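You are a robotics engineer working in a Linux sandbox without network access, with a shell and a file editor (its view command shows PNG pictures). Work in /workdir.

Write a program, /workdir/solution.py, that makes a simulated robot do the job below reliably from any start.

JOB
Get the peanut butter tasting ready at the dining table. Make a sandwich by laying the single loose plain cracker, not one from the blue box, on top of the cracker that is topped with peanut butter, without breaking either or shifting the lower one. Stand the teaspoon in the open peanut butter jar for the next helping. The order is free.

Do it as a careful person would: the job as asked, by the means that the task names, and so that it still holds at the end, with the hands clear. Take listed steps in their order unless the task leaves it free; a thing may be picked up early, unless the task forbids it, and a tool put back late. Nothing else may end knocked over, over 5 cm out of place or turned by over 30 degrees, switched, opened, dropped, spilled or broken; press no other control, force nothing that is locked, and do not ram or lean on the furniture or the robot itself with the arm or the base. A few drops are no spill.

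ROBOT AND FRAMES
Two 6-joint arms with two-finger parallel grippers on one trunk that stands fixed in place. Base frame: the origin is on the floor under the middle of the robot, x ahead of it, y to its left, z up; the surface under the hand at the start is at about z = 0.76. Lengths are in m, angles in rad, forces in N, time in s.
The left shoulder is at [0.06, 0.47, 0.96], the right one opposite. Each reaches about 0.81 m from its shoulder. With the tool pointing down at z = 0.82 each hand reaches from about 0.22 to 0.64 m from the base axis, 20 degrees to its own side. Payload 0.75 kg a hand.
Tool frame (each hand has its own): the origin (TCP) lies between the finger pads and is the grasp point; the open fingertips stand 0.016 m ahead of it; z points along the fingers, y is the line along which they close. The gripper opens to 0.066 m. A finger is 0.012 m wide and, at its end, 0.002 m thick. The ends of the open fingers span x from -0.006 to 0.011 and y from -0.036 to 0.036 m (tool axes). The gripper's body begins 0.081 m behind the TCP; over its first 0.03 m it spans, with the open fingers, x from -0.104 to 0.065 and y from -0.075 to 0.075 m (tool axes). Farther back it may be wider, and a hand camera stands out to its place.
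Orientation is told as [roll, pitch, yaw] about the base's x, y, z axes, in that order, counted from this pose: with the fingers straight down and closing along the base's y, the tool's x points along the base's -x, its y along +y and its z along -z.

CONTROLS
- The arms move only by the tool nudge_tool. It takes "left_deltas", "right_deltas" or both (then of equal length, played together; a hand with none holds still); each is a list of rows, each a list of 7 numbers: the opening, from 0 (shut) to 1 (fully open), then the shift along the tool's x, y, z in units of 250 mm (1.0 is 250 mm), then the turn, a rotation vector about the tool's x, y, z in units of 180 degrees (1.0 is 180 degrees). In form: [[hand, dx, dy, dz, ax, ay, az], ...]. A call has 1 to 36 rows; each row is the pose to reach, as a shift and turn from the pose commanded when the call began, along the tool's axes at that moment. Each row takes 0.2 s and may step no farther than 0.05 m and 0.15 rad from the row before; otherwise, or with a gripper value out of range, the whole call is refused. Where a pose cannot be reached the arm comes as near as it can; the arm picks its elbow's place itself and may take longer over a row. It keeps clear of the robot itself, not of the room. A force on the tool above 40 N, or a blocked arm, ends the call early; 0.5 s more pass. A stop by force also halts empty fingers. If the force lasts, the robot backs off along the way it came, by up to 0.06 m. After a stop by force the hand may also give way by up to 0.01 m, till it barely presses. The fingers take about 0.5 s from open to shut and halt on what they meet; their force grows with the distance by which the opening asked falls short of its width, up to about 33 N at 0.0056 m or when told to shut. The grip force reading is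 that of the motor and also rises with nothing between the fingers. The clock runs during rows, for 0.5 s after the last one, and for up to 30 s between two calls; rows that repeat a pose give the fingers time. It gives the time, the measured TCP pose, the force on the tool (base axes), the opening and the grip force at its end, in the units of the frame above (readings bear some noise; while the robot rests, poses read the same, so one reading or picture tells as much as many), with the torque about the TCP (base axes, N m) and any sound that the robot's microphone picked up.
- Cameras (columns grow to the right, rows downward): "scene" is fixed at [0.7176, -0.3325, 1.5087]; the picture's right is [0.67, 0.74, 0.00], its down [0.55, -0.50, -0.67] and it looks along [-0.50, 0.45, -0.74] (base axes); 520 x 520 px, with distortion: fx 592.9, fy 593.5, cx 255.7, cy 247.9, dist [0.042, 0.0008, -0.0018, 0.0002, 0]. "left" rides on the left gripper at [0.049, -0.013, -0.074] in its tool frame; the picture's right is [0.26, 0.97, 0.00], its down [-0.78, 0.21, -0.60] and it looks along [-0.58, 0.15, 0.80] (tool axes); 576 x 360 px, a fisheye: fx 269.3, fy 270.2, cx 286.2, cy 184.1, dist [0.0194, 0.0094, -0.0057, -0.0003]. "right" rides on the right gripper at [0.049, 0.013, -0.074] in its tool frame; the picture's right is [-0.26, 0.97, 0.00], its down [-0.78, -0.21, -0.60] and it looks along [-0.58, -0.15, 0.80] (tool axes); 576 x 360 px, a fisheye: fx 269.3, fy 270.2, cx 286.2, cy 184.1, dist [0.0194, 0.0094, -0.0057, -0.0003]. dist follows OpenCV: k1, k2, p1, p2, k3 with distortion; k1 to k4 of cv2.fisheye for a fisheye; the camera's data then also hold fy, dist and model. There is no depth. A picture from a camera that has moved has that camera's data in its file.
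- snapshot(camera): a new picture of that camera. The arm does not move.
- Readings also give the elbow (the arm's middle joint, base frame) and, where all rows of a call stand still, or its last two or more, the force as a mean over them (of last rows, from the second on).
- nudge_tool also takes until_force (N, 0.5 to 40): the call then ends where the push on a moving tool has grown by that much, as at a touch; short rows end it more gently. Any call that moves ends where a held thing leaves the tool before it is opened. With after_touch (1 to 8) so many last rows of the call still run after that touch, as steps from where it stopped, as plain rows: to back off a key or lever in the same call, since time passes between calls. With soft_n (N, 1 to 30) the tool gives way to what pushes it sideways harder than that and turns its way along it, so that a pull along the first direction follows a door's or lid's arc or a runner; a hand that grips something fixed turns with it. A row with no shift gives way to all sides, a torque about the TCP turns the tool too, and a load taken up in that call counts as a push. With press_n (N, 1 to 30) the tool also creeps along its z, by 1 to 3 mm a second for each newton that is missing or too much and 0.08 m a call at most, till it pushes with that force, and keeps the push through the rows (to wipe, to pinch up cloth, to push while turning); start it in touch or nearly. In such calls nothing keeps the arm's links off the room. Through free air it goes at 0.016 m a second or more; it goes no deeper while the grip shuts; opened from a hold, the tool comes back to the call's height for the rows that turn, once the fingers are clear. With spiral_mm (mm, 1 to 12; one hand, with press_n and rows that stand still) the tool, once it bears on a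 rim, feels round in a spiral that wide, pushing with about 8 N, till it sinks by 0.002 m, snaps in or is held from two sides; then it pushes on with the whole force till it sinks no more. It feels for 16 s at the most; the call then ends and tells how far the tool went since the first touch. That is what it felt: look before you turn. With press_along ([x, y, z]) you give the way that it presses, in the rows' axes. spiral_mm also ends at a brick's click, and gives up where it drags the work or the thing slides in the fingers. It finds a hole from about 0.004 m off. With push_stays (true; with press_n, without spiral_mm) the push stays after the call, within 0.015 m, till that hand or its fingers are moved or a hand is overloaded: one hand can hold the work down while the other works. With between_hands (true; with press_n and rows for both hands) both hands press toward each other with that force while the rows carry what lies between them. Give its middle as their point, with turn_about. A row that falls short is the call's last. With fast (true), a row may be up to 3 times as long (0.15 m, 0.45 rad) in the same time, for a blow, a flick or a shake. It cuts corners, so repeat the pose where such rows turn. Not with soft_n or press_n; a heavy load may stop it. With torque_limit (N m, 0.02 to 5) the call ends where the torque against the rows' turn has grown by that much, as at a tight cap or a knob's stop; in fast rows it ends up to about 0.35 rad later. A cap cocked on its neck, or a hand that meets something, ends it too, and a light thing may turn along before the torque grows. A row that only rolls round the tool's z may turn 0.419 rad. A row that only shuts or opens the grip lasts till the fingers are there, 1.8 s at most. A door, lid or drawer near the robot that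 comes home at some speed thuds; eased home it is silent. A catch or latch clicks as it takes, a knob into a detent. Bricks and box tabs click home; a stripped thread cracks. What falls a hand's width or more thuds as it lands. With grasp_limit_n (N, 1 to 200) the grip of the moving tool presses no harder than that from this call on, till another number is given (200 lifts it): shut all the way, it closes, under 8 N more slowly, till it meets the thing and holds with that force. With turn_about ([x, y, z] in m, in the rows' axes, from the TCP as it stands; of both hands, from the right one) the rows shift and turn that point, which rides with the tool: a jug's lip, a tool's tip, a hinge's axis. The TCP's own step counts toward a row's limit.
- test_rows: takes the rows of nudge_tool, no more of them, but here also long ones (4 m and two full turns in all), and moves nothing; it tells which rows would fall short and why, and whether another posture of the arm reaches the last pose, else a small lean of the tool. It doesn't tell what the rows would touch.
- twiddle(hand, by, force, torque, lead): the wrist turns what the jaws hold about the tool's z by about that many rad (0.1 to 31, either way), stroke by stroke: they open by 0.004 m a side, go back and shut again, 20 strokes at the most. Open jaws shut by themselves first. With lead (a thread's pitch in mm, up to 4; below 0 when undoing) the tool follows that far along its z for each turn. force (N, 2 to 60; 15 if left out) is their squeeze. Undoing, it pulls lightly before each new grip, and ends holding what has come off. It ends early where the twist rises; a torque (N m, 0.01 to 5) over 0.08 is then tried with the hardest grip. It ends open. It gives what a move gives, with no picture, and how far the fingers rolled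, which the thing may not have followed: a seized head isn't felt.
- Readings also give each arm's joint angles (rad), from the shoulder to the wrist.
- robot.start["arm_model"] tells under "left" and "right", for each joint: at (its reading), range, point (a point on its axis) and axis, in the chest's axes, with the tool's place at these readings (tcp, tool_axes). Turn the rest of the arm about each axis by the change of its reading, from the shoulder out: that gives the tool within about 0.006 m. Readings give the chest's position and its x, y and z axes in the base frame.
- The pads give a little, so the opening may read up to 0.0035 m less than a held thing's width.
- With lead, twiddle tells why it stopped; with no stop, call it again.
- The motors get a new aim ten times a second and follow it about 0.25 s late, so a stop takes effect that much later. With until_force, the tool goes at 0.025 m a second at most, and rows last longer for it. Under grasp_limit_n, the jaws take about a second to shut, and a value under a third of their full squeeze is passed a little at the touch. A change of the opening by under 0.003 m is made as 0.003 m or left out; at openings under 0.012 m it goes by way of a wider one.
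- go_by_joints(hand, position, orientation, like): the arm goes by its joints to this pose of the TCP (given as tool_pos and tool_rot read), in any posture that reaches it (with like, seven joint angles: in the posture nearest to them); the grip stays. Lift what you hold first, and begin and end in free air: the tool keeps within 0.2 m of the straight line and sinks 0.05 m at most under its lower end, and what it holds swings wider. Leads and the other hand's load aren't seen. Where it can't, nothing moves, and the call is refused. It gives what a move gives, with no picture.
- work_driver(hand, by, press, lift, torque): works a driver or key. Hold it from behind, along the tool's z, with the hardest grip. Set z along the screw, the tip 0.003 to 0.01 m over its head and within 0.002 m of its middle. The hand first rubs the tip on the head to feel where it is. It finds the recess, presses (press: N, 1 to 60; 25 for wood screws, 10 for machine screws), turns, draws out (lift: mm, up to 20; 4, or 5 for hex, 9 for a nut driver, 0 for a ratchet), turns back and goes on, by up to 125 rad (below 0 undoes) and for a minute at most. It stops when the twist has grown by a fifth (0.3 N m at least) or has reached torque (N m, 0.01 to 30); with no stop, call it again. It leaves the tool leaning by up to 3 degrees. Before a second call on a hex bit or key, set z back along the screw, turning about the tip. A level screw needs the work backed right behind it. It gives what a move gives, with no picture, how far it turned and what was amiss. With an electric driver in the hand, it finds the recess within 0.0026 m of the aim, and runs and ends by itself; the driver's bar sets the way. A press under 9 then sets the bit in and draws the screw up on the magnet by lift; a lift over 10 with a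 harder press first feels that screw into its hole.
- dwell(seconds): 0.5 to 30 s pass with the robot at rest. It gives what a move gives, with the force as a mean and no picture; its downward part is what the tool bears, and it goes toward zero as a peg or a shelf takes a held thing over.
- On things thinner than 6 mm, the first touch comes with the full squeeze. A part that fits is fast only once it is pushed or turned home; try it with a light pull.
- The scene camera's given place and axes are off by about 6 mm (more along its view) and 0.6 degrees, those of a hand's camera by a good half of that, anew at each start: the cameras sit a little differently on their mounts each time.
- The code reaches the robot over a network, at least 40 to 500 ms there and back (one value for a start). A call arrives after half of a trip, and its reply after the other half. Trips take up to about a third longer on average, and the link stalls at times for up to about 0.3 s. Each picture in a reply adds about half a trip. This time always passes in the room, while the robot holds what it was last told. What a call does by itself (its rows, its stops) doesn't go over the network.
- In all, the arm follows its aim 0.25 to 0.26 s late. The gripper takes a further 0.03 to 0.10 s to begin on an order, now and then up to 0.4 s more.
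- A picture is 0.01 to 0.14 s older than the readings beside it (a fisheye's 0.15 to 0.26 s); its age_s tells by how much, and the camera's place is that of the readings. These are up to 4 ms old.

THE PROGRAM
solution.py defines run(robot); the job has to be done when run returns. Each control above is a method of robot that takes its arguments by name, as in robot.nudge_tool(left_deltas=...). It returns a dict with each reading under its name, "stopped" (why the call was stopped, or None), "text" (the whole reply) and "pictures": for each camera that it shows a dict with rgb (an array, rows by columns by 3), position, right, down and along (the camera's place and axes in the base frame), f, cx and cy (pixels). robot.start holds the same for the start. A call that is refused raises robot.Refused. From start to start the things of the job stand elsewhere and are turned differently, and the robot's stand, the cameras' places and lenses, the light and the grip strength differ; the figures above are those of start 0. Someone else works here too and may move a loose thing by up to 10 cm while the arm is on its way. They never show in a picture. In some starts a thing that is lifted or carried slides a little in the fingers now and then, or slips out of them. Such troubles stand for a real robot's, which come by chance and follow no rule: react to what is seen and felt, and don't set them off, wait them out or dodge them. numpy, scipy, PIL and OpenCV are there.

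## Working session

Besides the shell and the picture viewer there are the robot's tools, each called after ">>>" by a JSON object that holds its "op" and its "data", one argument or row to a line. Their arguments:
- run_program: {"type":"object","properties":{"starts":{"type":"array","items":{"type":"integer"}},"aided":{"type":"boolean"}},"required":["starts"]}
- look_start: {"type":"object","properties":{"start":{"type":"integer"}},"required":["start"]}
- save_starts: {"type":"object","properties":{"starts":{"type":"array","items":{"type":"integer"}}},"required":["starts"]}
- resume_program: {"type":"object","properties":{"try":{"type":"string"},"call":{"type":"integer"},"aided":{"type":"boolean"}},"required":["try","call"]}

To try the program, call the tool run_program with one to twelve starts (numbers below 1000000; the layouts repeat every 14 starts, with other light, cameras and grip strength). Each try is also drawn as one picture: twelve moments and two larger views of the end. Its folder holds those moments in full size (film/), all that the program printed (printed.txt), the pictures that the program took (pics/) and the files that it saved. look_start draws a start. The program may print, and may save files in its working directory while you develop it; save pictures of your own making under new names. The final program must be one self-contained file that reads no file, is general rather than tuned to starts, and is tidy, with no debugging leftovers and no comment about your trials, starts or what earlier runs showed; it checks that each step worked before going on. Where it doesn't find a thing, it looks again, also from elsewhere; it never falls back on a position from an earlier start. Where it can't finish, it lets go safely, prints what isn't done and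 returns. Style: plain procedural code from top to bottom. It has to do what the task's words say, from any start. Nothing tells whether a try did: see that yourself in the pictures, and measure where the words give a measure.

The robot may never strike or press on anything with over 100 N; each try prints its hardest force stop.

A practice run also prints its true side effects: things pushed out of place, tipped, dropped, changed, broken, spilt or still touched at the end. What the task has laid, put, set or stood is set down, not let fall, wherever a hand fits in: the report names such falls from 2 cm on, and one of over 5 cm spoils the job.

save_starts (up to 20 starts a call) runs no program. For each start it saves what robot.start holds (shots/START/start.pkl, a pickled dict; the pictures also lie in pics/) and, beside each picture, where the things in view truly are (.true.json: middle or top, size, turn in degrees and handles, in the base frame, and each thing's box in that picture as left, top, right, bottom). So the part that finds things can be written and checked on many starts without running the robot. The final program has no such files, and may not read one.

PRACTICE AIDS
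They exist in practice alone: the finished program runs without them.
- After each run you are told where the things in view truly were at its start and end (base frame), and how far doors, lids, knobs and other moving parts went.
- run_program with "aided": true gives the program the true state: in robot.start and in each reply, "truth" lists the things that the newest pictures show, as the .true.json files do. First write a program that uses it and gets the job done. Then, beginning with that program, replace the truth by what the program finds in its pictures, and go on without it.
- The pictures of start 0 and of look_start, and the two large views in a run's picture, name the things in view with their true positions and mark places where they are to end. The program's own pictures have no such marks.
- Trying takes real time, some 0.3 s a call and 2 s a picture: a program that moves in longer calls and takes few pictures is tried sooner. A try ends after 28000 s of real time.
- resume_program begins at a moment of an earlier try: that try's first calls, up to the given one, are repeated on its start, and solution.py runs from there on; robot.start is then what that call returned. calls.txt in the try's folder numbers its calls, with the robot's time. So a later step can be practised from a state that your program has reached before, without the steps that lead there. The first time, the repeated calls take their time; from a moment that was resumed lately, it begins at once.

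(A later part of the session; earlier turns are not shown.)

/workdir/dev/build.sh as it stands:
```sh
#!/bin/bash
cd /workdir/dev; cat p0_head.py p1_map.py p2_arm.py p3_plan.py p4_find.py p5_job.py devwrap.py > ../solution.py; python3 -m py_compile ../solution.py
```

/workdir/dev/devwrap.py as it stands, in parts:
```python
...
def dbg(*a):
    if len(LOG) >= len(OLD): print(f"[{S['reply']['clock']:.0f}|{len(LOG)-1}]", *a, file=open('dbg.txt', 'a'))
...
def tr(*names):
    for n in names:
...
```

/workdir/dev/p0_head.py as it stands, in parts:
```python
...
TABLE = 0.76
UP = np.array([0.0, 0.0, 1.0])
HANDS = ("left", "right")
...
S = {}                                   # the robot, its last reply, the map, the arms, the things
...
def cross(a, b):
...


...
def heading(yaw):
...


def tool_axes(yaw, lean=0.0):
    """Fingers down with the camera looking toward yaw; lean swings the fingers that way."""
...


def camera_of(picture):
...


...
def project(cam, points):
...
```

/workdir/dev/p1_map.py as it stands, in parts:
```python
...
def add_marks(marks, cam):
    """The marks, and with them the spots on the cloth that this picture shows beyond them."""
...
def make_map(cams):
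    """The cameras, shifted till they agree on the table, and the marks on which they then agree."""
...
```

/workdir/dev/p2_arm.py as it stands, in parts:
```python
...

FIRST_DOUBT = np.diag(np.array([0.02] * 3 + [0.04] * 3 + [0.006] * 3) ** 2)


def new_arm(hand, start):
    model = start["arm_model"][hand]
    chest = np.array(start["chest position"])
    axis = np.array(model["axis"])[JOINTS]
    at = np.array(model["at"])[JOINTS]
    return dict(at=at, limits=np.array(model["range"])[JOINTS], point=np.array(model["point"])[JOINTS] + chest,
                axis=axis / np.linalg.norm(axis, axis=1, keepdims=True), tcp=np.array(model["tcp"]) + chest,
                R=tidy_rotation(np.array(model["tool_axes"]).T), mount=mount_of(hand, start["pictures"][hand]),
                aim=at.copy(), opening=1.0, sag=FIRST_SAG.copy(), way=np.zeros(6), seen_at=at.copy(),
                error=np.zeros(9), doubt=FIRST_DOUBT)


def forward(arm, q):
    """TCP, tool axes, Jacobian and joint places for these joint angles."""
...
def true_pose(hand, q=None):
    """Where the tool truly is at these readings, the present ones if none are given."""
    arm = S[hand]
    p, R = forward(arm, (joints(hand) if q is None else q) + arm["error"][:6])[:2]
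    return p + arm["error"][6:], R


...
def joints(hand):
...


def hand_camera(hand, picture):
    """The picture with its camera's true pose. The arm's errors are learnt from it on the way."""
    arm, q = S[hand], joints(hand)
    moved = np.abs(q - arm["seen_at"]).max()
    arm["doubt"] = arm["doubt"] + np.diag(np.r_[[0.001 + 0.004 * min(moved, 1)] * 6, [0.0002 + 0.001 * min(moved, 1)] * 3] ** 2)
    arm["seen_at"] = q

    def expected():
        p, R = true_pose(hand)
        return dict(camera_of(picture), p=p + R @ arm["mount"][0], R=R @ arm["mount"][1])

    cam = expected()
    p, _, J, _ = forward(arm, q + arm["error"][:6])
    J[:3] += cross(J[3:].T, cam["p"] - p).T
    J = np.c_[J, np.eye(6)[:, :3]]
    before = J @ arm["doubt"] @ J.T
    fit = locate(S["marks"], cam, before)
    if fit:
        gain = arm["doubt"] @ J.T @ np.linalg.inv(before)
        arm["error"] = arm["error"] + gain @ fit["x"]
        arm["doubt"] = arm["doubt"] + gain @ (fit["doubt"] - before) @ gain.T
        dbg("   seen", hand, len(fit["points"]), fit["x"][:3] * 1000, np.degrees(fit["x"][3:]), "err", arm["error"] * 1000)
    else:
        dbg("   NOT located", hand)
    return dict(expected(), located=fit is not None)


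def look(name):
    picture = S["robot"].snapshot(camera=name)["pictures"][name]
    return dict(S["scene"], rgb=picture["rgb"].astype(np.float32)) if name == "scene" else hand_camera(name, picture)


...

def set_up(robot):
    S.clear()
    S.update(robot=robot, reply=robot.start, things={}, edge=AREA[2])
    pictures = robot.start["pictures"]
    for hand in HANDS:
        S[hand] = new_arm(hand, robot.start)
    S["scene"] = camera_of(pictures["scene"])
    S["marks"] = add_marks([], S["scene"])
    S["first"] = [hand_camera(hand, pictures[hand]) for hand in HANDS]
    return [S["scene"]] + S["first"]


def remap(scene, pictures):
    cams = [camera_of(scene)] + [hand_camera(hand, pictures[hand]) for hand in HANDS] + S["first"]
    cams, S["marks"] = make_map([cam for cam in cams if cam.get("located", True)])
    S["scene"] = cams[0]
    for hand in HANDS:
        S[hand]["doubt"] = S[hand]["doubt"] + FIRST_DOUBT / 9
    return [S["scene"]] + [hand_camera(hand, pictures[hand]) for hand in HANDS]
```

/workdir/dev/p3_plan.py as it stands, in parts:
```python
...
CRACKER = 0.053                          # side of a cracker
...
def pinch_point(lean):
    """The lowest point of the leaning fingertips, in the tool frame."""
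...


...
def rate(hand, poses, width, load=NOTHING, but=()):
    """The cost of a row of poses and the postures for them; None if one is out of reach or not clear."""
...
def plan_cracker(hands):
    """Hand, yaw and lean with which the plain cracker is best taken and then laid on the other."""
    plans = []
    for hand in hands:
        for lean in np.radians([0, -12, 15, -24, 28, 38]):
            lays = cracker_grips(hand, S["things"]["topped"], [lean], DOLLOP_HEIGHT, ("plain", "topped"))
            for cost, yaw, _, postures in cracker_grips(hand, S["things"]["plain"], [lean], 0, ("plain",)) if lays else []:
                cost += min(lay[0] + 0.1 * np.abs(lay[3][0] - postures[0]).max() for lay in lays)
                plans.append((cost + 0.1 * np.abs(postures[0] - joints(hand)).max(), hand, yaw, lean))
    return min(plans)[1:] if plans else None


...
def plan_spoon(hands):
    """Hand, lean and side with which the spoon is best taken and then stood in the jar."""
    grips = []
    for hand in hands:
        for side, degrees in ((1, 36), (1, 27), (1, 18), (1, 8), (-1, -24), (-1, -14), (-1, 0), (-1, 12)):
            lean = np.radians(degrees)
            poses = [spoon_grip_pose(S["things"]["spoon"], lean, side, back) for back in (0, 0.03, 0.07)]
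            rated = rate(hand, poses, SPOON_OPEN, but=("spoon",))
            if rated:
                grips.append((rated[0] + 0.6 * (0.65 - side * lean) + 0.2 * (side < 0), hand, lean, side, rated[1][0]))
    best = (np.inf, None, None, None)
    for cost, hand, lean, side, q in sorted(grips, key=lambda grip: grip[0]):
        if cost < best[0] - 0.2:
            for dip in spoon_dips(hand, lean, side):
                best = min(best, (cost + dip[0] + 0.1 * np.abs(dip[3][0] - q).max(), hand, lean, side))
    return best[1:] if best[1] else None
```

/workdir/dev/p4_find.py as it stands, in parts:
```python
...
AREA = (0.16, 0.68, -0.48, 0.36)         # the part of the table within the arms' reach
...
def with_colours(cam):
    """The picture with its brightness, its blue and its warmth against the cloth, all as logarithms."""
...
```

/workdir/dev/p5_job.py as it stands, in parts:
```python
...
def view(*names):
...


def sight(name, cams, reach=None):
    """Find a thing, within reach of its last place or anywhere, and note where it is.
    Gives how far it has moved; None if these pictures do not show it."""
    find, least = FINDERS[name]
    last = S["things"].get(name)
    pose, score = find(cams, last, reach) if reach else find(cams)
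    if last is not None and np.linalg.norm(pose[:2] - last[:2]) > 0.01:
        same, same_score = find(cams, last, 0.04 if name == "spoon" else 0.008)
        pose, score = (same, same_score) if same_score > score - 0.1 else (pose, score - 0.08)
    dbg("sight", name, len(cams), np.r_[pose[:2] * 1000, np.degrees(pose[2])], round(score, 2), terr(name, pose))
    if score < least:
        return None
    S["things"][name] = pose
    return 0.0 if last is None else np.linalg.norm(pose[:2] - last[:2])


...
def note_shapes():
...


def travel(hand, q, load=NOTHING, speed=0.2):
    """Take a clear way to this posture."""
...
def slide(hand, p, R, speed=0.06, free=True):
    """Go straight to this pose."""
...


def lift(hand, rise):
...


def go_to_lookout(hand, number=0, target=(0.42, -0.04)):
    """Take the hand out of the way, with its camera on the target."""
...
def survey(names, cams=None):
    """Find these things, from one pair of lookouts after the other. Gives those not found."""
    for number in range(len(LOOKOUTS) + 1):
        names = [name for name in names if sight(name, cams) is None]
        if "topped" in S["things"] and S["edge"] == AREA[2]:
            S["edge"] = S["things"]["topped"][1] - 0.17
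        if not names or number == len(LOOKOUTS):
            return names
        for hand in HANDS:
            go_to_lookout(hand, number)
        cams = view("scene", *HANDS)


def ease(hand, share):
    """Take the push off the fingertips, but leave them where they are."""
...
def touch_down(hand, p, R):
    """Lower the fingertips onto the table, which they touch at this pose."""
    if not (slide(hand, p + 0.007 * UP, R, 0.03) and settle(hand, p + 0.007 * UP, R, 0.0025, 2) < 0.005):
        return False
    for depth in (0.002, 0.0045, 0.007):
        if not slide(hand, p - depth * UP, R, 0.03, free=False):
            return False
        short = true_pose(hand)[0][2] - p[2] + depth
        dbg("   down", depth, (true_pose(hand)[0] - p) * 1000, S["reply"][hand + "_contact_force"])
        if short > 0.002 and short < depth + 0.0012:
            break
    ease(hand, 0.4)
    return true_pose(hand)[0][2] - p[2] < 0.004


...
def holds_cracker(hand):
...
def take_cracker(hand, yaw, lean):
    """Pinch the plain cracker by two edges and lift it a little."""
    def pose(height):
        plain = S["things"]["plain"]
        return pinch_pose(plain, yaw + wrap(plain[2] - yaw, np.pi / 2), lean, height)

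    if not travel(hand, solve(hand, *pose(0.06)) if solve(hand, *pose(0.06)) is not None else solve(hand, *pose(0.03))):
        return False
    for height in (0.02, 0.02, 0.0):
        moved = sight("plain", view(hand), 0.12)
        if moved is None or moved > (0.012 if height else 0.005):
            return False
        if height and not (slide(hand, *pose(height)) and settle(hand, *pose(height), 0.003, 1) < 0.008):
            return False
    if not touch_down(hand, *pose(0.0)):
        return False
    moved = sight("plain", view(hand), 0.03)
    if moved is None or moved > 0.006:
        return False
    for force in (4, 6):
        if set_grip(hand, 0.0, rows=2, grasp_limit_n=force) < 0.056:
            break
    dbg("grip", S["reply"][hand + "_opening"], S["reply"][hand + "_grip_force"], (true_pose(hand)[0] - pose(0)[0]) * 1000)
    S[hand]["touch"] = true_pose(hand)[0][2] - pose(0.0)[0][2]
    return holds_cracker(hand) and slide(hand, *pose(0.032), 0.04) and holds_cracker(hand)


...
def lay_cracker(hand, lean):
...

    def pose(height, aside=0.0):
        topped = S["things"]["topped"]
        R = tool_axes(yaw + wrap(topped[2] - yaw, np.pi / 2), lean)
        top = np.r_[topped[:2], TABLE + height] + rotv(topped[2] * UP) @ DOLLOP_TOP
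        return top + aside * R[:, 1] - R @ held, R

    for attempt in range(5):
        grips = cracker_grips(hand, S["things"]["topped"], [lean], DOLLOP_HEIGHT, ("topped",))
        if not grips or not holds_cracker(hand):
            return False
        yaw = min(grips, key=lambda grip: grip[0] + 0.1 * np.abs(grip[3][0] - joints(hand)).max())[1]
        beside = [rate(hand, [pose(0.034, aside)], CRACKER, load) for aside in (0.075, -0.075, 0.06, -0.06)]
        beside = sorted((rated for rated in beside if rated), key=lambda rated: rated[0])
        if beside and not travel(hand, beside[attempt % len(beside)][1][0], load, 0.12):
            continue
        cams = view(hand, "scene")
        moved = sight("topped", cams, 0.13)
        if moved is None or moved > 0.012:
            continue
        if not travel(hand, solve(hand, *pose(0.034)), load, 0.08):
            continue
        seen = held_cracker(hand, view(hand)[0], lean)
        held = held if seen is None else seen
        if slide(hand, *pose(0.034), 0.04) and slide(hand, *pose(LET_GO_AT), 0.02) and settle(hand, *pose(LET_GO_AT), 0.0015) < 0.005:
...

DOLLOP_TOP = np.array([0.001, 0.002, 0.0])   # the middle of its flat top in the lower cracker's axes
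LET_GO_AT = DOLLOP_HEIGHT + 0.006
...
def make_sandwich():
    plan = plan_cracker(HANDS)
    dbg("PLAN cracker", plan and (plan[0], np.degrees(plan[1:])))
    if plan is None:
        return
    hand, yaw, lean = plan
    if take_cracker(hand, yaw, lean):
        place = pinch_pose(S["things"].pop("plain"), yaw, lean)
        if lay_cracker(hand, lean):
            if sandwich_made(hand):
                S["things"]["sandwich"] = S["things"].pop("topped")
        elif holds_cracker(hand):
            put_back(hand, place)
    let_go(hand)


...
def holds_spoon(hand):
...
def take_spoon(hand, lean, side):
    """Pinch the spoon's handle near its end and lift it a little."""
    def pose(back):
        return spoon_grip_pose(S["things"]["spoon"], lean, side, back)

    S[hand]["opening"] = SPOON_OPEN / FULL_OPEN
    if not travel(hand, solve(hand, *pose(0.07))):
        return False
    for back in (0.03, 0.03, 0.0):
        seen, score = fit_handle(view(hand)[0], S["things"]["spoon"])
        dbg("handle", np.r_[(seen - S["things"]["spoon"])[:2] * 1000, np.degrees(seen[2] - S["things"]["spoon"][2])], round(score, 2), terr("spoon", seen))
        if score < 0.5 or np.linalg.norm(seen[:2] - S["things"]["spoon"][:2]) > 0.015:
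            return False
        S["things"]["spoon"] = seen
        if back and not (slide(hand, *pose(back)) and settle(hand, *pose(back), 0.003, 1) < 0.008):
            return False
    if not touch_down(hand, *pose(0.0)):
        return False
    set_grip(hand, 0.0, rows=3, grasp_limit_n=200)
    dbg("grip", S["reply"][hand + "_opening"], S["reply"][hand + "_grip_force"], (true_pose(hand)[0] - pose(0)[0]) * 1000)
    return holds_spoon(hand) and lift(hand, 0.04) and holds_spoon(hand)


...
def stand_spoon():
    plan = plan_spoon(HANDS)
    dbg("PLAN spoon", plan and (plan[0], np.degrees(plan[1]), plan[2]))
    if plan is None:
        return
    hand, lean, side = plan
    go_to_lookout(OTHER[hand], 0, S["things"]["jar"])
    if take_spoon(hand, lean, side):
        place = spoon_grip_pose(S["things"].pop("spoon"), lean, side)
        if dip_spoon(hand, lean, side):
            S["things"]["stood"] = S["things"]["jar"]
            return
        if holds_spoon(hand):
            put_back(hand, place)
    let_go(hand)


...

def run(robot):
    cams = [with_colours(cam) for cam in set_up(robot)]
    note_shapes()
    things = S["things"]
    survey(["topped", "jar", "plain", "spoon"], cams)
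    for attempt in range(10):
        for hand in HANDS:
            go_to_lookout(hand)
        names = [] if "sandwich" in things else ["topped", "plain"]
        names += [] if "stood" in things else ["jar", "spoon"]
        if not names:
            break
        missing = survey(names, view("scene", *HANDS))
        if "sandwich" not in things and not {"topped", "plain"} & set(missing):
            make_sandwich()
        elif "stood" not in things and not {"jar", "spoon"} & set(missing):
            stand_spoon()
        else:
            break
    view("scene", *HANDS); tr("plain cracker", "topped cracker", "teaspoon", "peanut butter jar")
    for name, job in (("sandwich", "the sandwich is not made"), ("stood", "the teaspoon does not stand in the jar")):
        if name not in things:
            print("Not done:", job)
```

View /tmp/a.png

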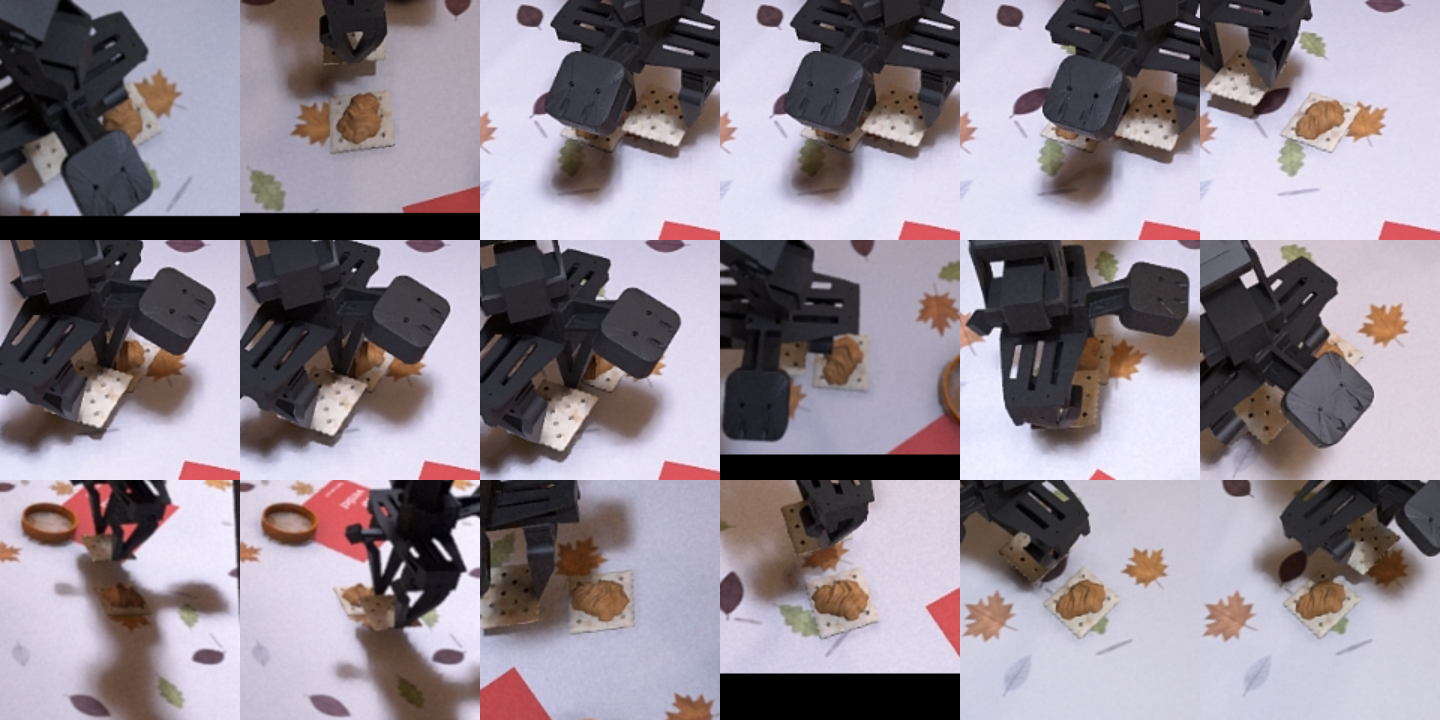

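```bash
cd /workdir/dev; cat > c9.py <<'E'
import sys,glob,pickle,cv2,numpy as np
rows=[]
for run in sys.argv[1:]:
    L=pickle.load(open(f'/workdir/runs/{run}/log.pkl','rb')); op={}; ims=[]
    for n,kw,r in L:
        if n!='snapshot': op={h:r[h+'_opening'] for h in ('left','right')}; continue
        held=[h for h in op if 0.002<op[h]<0.014]
        if held:
            im=r['pictures'][kw['camera']]['rgb']
            if kw['camera']=='scene':
                t=[x for x in r['truth'] if x['name']=='peanut butter jar'];
                b=t[0]['box'] if t else [200,200,300,300]; cx,cy=int(b[0]+b[2])//2,int(b[1]+b[3])//2-40
                im=np.pad(im,((200,200),(200,200),(0,0)))[cy+200-90:cy+200+90,cx+200-144:cx+200+144]
            ims.append(cv2.resize(im,(384,240),interpolation=cv2.INTER_AREA))
    ims=(ims+[np.zeros((240,384,3),np.uint8)]*5)[:5]; rows.append(np.hstack(ims))
cv2.imwrite('/tmp/a.png',np.vstack(rows)[...,::-1])
E
python3 c9.py 020_start2 020_start3 020_start4 020_start5 020_start6 020_start7; grep -h -E "PLAN spoon|DIP" /workdir/runs/020_*/dbg.txt
```

```text
[116|49] PLAN spoon ('left', np.float64(12.000000000000002), -1)
[153|66] DIP [20. 10.]
[92|36] PLAN spoon ('left', np.float64(18.0), 1)
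[126|52] DIP [100.   0.]
[149|60] PLAN spoon ('left', np.float64(27.0), 1)
[184|76] DIP [60.  0.]
[90|38] PLAN spoon ('left', np.float64(36.0), 1)
[127|55] DIP [60.  0.]
[92|37] PLAN spoon ('right', np.float64(8.0), 1)
[133|54] DIP [320.  10.]
[79|34] PLAN spoon ('left', np.float64(12.000000000000002), -1)
[122|48] PLAN spoon ('left', np.float64(12.000000000000002), -1)
[166|62] PLAN spoon ('left', np.float64(12.000000000000002), -1)
[200|76] DIP [ 0. 10.]
[136|50] PLAN spoon ('left', np.float64(12.000000000000002), -1)
[201|75] PLAN spoon ('left', np.float64(12.000000000000002), -1)
[268|100] PLAN spoon ('left', np.float64(12.000000000000002), -1)
[333|125] PLAN spoon ('left', np.float64(12.000000000000002), -1)
[399|150] PLAN spoon ('left', np.float64(12.000000000000002), -1)
[463|173] PLAN spoon ('left', np.float64(12.000000000000002), -1)
[526|196] PLAN spoon ('left', np.float64(12.000000000000002), -1)
[589|219] PLAN spoon ('left', np.float64(12.000000000000002), -1)
[133|62] PLAN spoon ('left', np.float64(27.0), 1)
[169|77] DIP [200.   0.]Traceback (most recent call last):
  File "/workdir/dev/c9.py", line 12, in <module>
    b=t[0]['box'] if t else [200,200,300,300]; cx,cy=int(b[0]+b[2])//2,int(b[1]+b[3])//2-40
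      ~~~~^^^^^^^
KeyError: 'box'
```

View /tmp/a.png

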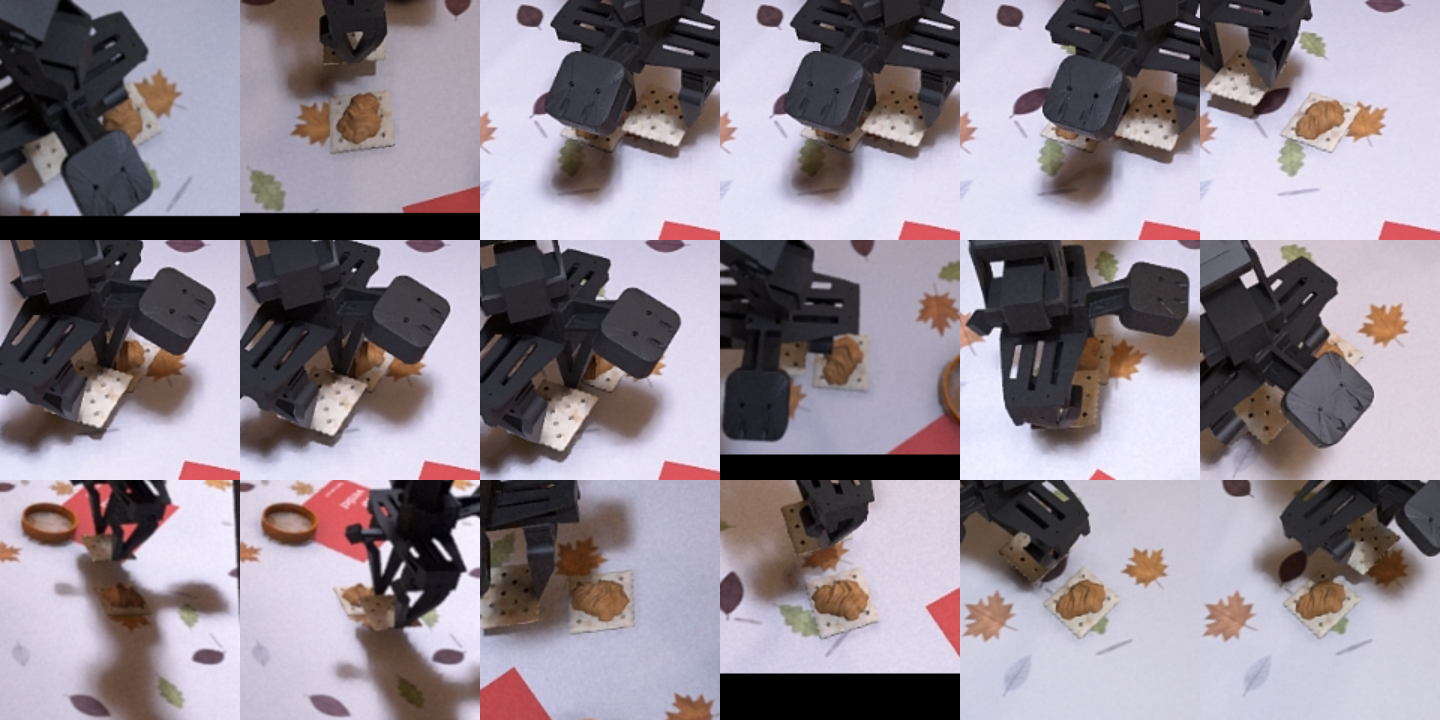

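```bash
cd /workdir/dev; cat > c9.py <<'E'
import sys,glob,pickle
exec(open('/workdir/dev/p0_head.py').read())
rows=[]
for run in sys.argv[1:]:
    L=pickle.load(open(f'/workdir/runs/{run}/log.pkl','rb')); op={}; ims=[]
    jar=[x for x in L[0][2]['truth'] if x['name']=='peanut butter jar'][0]['centre']
    for n,kw,r in L:
        if n!='snapshot': op={h:r[h+'_opening'] for h in ('left','right')}; continue
        held=[h for h in op if 0.002<op[h]<0.014]
        if held:
            im=r['pictures'][kw['camera']]['rgb']
            if kw['camera']=='scene':
                cx,cy=project(camera_of(r['pictures']['scene']),np.array(jar)+0.07*UP).astype(int)
                im=np.pad(im,((200,200),(200,200),(0,0)))[cy+200-90:cy+200+90,cx+200-144:cx+200+144]
            ims.append(cv2.resize(im,(384,240),interpolation=cv2.INTER_AREA))
    ims=(ims+[np.zeros((240,384,3),np.uint8)]*5)[:4]; rows.append(np.hstack(ims))
cv2.imwrite('/tmp/a.png',np.vstack(rows)[...,::-1])
E
python3 c9.py 020_start2 020_start3 020_start5 020_start6 020_start7 && echo ok
```

```text
ok
```

View /tmp/a.png

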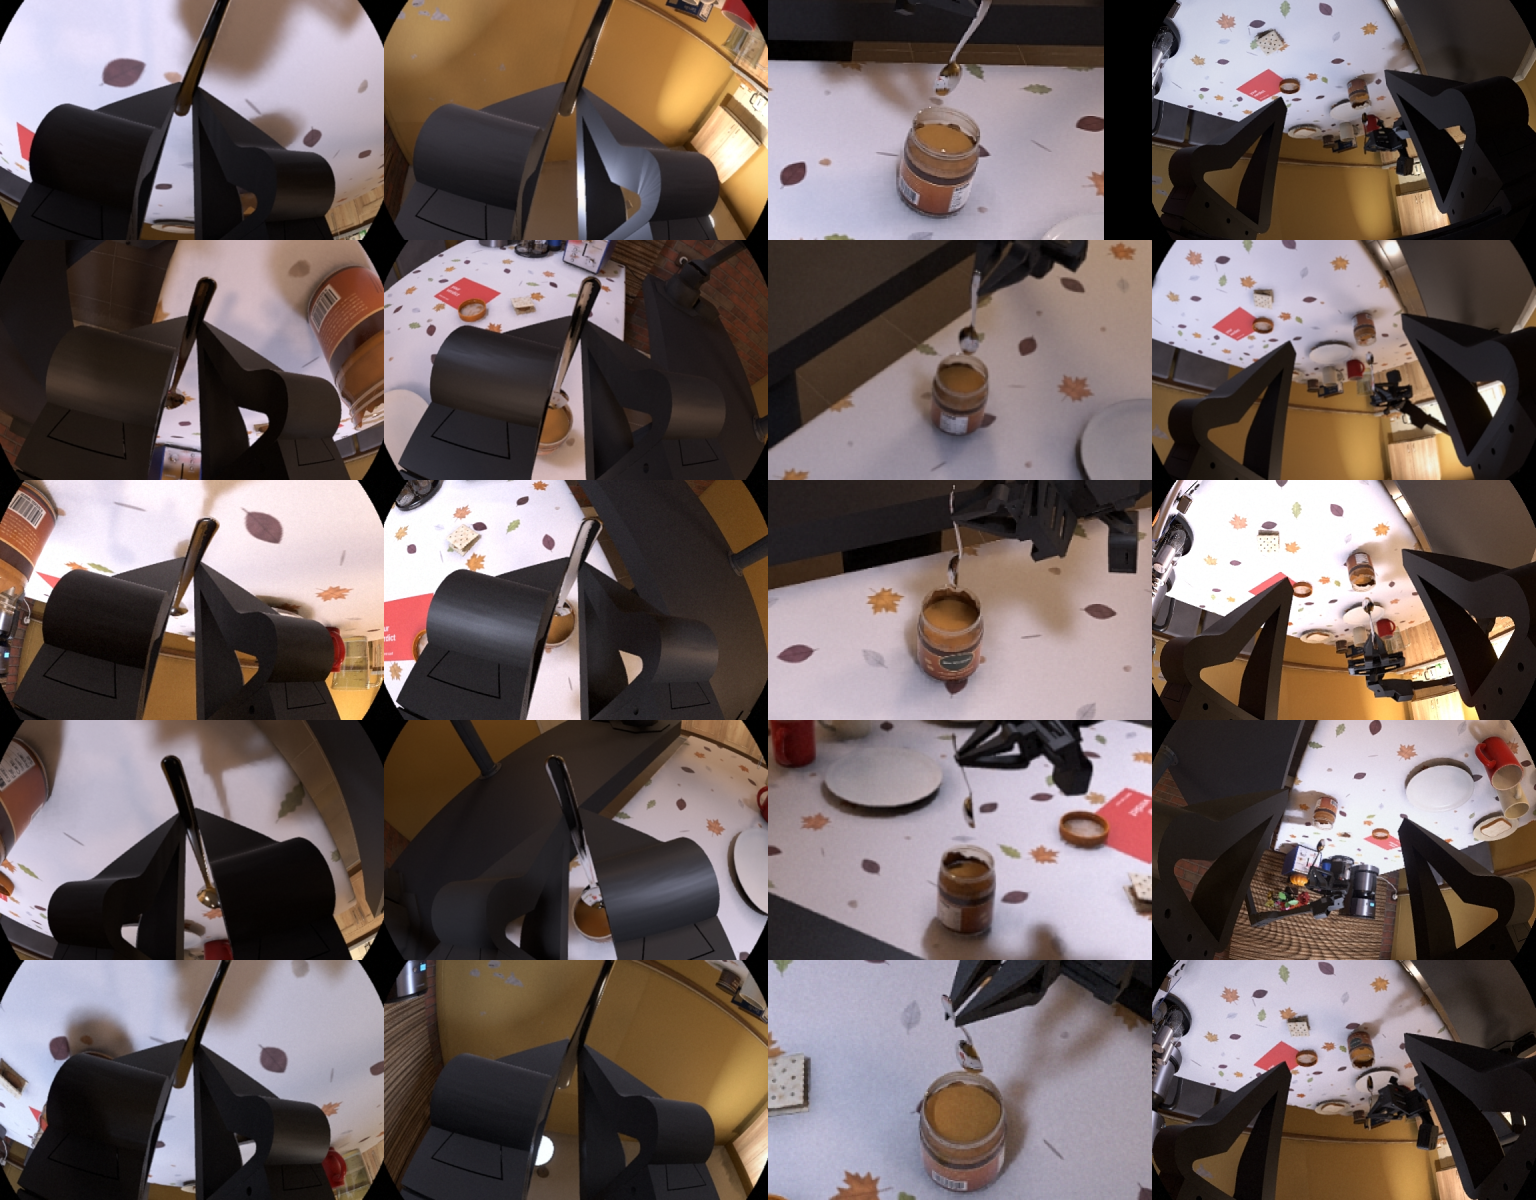

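```bash
cd /workdir/dev; cp -r /workdir/dev /workdir/dev_c3_backup 2>/dev/null; python3 - <<'E'
import re
def sub(f,a,b,n=1):
    s=open(f).read(); assert s.count(a)>=1,(f,a); open(f,'w').write(s.replace(a,b))
sub('p2_arm.py','''FIRST_DOUBT = np.diag(np.array([0.02] * 3 + [0.04] * 3 + [0.006] * 3) ** 2)
''','''# An arm's errors: those of its six readings, a shift of the whole, and the camera's height on the tool.

FIRST_DOUBT = np.diag(np.array([0.02] * 3 + [0.04] * 3 + [0.006] * 3 + [0.002]) ** 2)
''')
sub('p2_arm.py','error=np.zeros(9)','error=np.zeros(10)')
sub('p2_arm.py','arm["error"][6:]','arm["error"][6:9]')
sub('p3_plan.py','arm["error"][6:]','arm["error"][6:9]')
sub('p2_arm.py','''    moved = np.abs(q - arm["seen_at"]).max()
    arm["doubt"] = arm["doubt"] + np.diag(np.r_[[0.001 + 0.004 * min(moved, 1)] * 6, [0.0002 + 0.001 * min(moved, 1)] * 3] ** 2)
''','''    moved = min(np.abs(q - arm["seen_at"]).max(), 1)
    arm["doubt"] = arm["doubt"] + np.diag(np.r_[[0.001 + 0.004 * moved] * 6, [0.0002 + 0.001 * moved] * 3, 0.0] ** 2)
''')
sub('p2_arm.py','p=p + R @ arm["mount"][0], R','p=p + R @ arm["mount"][0] + arm["error"][9] * UP, R')
sub('p2_arm.py','J = np.c_[J, np.eye(6)[:, :3]]','J = np.c_[J, np.eye(6)[:, [0, 1, 2, 2]]]')
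sub('p2_arm.py','''def look(name):''','''def learn_touch(hand, point):
    """Learn from the fact that this point of the tool lies on the table."""
    arm = S[hand]
    p, R, J, _ = forward(arm, joints(hand) + arm["error"][:6])
    row = np.r_[J[2] + cross(J[3:].T, R @ point)[:, 2], UP, 0.0]
    gain = arm["doubt"] @ row / (row @ arm["doubt"] @ row + 0.0007 ** 2)
    dbg("   touch", (p + R @ point + arm["error"][6:9] - TABLE)[2] * 1000)
    arm["error"] = arm["error"] + gain * (TABLE - (p + R @ point + arm["error"][6:9])[2])
    arm["doubt"] = arm["doubt"] - np.outer(gain, row @ arm["doubt"])


def look(name):''')
s=open('p2_arm.py').read(); i=s.index('def set_up(robot)')
open('p2_arm.py','w').write(s[:i].rstrip()+'\n\n\n')

sub('p5_job.py','''    for depth in (0.002, 0.0045, 0.007):
        if not slide(hand, p - depth * UP, R, 0.03, free=False):
            return False
        short = true_pose(hand)[0][2] - p[2] + depth
        dbg("   down", depth, (true_pose(hand)[0] - p) * 1000, S["reply"][hand + "_contact_force"])
        if short > 0.002 and short < depth + 0.0012:
            break
    ease(hand, 0.4)
    return true_pose(hand)[0][2] - p[2] < 0.004
''','''    for depth in np.arange(0.001, 0.012, 0.0025):
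        before = true_pose(hand)[0][2] - p[2]
        if not slide(hand, p - depth * UP, R, 0.03, free=False):
            return False
        height = true_pose(hand)[0][2] - p[2]
        dbg("   down", depth, (true_pose(hand)[0] - p) * 1000, S["reply"][hand + "_contact_force"])
        if before - height < 0.001 and height + depth > 0.0025:
            ease(hand, 0.4)
            return height < 0.01
    return False
''')
sub('p5_job.py','''    S[hand]["touch"] = true_pose(hand)[0][2] - pose(0.0)[0][2]
    return holds_cracker(hand) and slide(hand, *pose(0.032), 0.04) and holds_cracker(hand)
''','''    if not holds_cracker(hand):
        return False
    learn_touch(hand, pinch_point(lean))
    return slide(hand, *pose(0.032), 0.04) and holds_cracker(hand)
''')
sub('p5_job.py','''    return holds_spoon(hand) and lift(hand, 0.04) and holds_spoon(hand)
''','''    if not holds_spoon(hand):
        return False
    learn_touch(hand, pinch_point(lean))
    return lift(hand, 0.04) and holds_spoon(hand)
''')
# stand-off ahead
sub('p5_job.py','''    def pose(height, aside=0.0):''','''    def pose(height, back=0.0, aside=0.0):''')
sub('p5_job.py','''        return top + aside * R[:, 1] - R @ held, R''','''        return top + aside * R[:, 1] - back * cross(R[:, 1], UP) - R @ held, R''')
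sub('p5_job.py','''        beside = [rate(hand, [pose(0.034, aside)], CRACKER, load) for aside in (0.075, -0.075, 0.06, -0.06)]
        beside = sorted((rated for rated in beside if rated), key=lambda rated: rated[0])
        if beside and not travel(hand, beside[attempt % len(beside)][1][0], load, 0.12):
            continue
''','''        offsets = [(0.092 + 0.06 * lean, 0.0)] * (lean < 0.3) + [(0.0, aside) for aside in (0.085, -0.085, 0.06, -0.06)]
        beside = [rate(hand, [pose(0.034, *offset)], CRACKER, load) for offset in offsets]
        beside = sorted(((rated[0] + 0.3 * k, rated[1][0]) for k, rated in enumerate(beside) if rated), key=lambda pair: pair[0])
        dbg("beside", [round(b[0], 2) for b in beside])
        if beside and not travel(hand, beside[attempt % len(beside)][1], load, 0.12):
            continue
''')
sub('p5_job.py','DOLLOP_TOP = np.array([0.001, 0.002, 0.0])','DOLLOP_TOP = np.array([0.0, 0.0025, 0.0])')
sub('p5_job.py','''    if score < least:
        return None
    S["things"][name] = pose
    return 0.0 if last is None else np.linalg.norm(pose[:2] - last[:2])
''','''    moved = np.inf if last is None else np.linalg.norm(pose[:2] - last[:2])
    if score >= least:
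        S["things"][name] = pose
    elif score < least - 0.12 or moved > 0.004:
        return None
    return moved
''')
sub('p5_job.py','''        if "topped" in S["things"] and S["edge"] == AREA[2]:
            S["edge"] = S["things"]["topped"][1] - 0.17
''','')
sub('p5_job.py','''def run(robot):
    cams = [with_colours(cam) for cam in set_up(robot)]
    note_shapes()
    things = S["things"]
    survey(["topped", "jar", "plain", "spoon"], cams)
    for attempt in range(10):
        for hand in HANDS:
            go_to_lookout(hand)
        names = [] if "sandwich" in things else ["topped", "plain"]
        names += [] if "stood" in things else ["jar", "spoon"]
        if not names:
            break
        missing = survey(names, view("scene", *HANDS))
''','''def set_up(robot):
    """Take the hands to their lookouts and map the table. Gives the pictures from there."""
    S.clear()
    S.update(robot=robot, reply=robot.start, things={}, edge=AREA[2], tried=[])
    for hand in HANDS:
        S[hand] = new_arm(hand, robot.start)
    note_shapes()
    S["scene"] = camera_of(robot.start["pictures"]["scene"])
    S["marks"] = add_marks([], S["scene"])
    first = [hand_camera(hand, robot.start["pictures"][hand]) for hand in HANDS]
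    if sight("topped", [with_colours(S["scene"])]) is not None:
        S["edge"] = S["things"].pop("topped")[1] - 0.17
    for hand in HANDS:
        go_to_lookout(hand)
    pictures = {name: robot.snapshot(camera=name)["pictures"][name] for name in ("scene", *HANDS)}
    cams = [camera_of(pictures["scene"])] + [hand_camera(hand, pictures[hand]) for hand in HANDS] + first
    cams, S["marks"] = make_map([cam for cam in cams if cam.get("located", True)])
    S["scene"] = cams[0]
    for hand in HANDS:
        S[hand]["doubt"] = S[hand]["doubt"] + FIRST_DOUBT / 9
    return [with_colours(cam) for cam in [S["scene"]] + [hand_camera(hand, pictures[hand]) for hand in HANDS]]


def run(robot):
    cams = set_up(robot)
    things = S["things"]
    for attempt in range(10):
        names = [] if "sandwich" in things else ["topped", "plain"]
        names += [] if "stood" in things else ["jar", "spoon"]
        if not names:
            break
        missing = survey(names, view("scene", *HANDS) if attempt else cams)
''')
sub('p5_job.py','''        else:
            break
    view("scene", *HANDS); tr(''','''        else:
            break
        for hand in HANDS:
            go_to_lookout(hand)
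    view("scene", *HANDS); tr(''')
sub('p3_plan.py','''                plans.append((cost + 0.1 * np.abs(postures[0] - joints(hand)).max(), hand, yaw, lean))''',
'''                cost += 0.1 * np.abs(postures[0] - joints(hand)).max() + 0.25 * S["tried"].count((hand, lean))
                plans.append((cost, hand, yaw, lean))''')
sub('p3_plan.py','''                grips.append((rated[0] + 0.6 * (0.65 - side * lean) + 0.2 * (side < 0), hand, lean, side, rated[1][0]))''',
'''                cost = rated[0] + 0.6 * (0.65 - side * lean) + 0.2 * (side < 0) + 0.25 * S["tried"].count((hand, lean, side))
                grips.append((cost, hand, lean, side, rated[1][0]))''')
sub('p5_job.py','''    hand, yaw, lean = plan
''','''    hand, yaw, lean = plan
    S["tried"].append((hand, lean))
''')
sub('p5_job.py','''    hand, lean, side = plan
''','''    hand, lean, side = plan
    S["tried"].append(plan)
''')
E
python3 - <<'E'
import numpy as np
exec(open('/workdir/dev/p0_head.py').read())
R=tool_axes(0.3,0.2); print(cross(R[:,1],UP), heading(0.3))
E
./build.sh
```

```text
[ 0.95533649  0.29552021 -0.        ] [0.95533649 0.29552021 0.        ]
```

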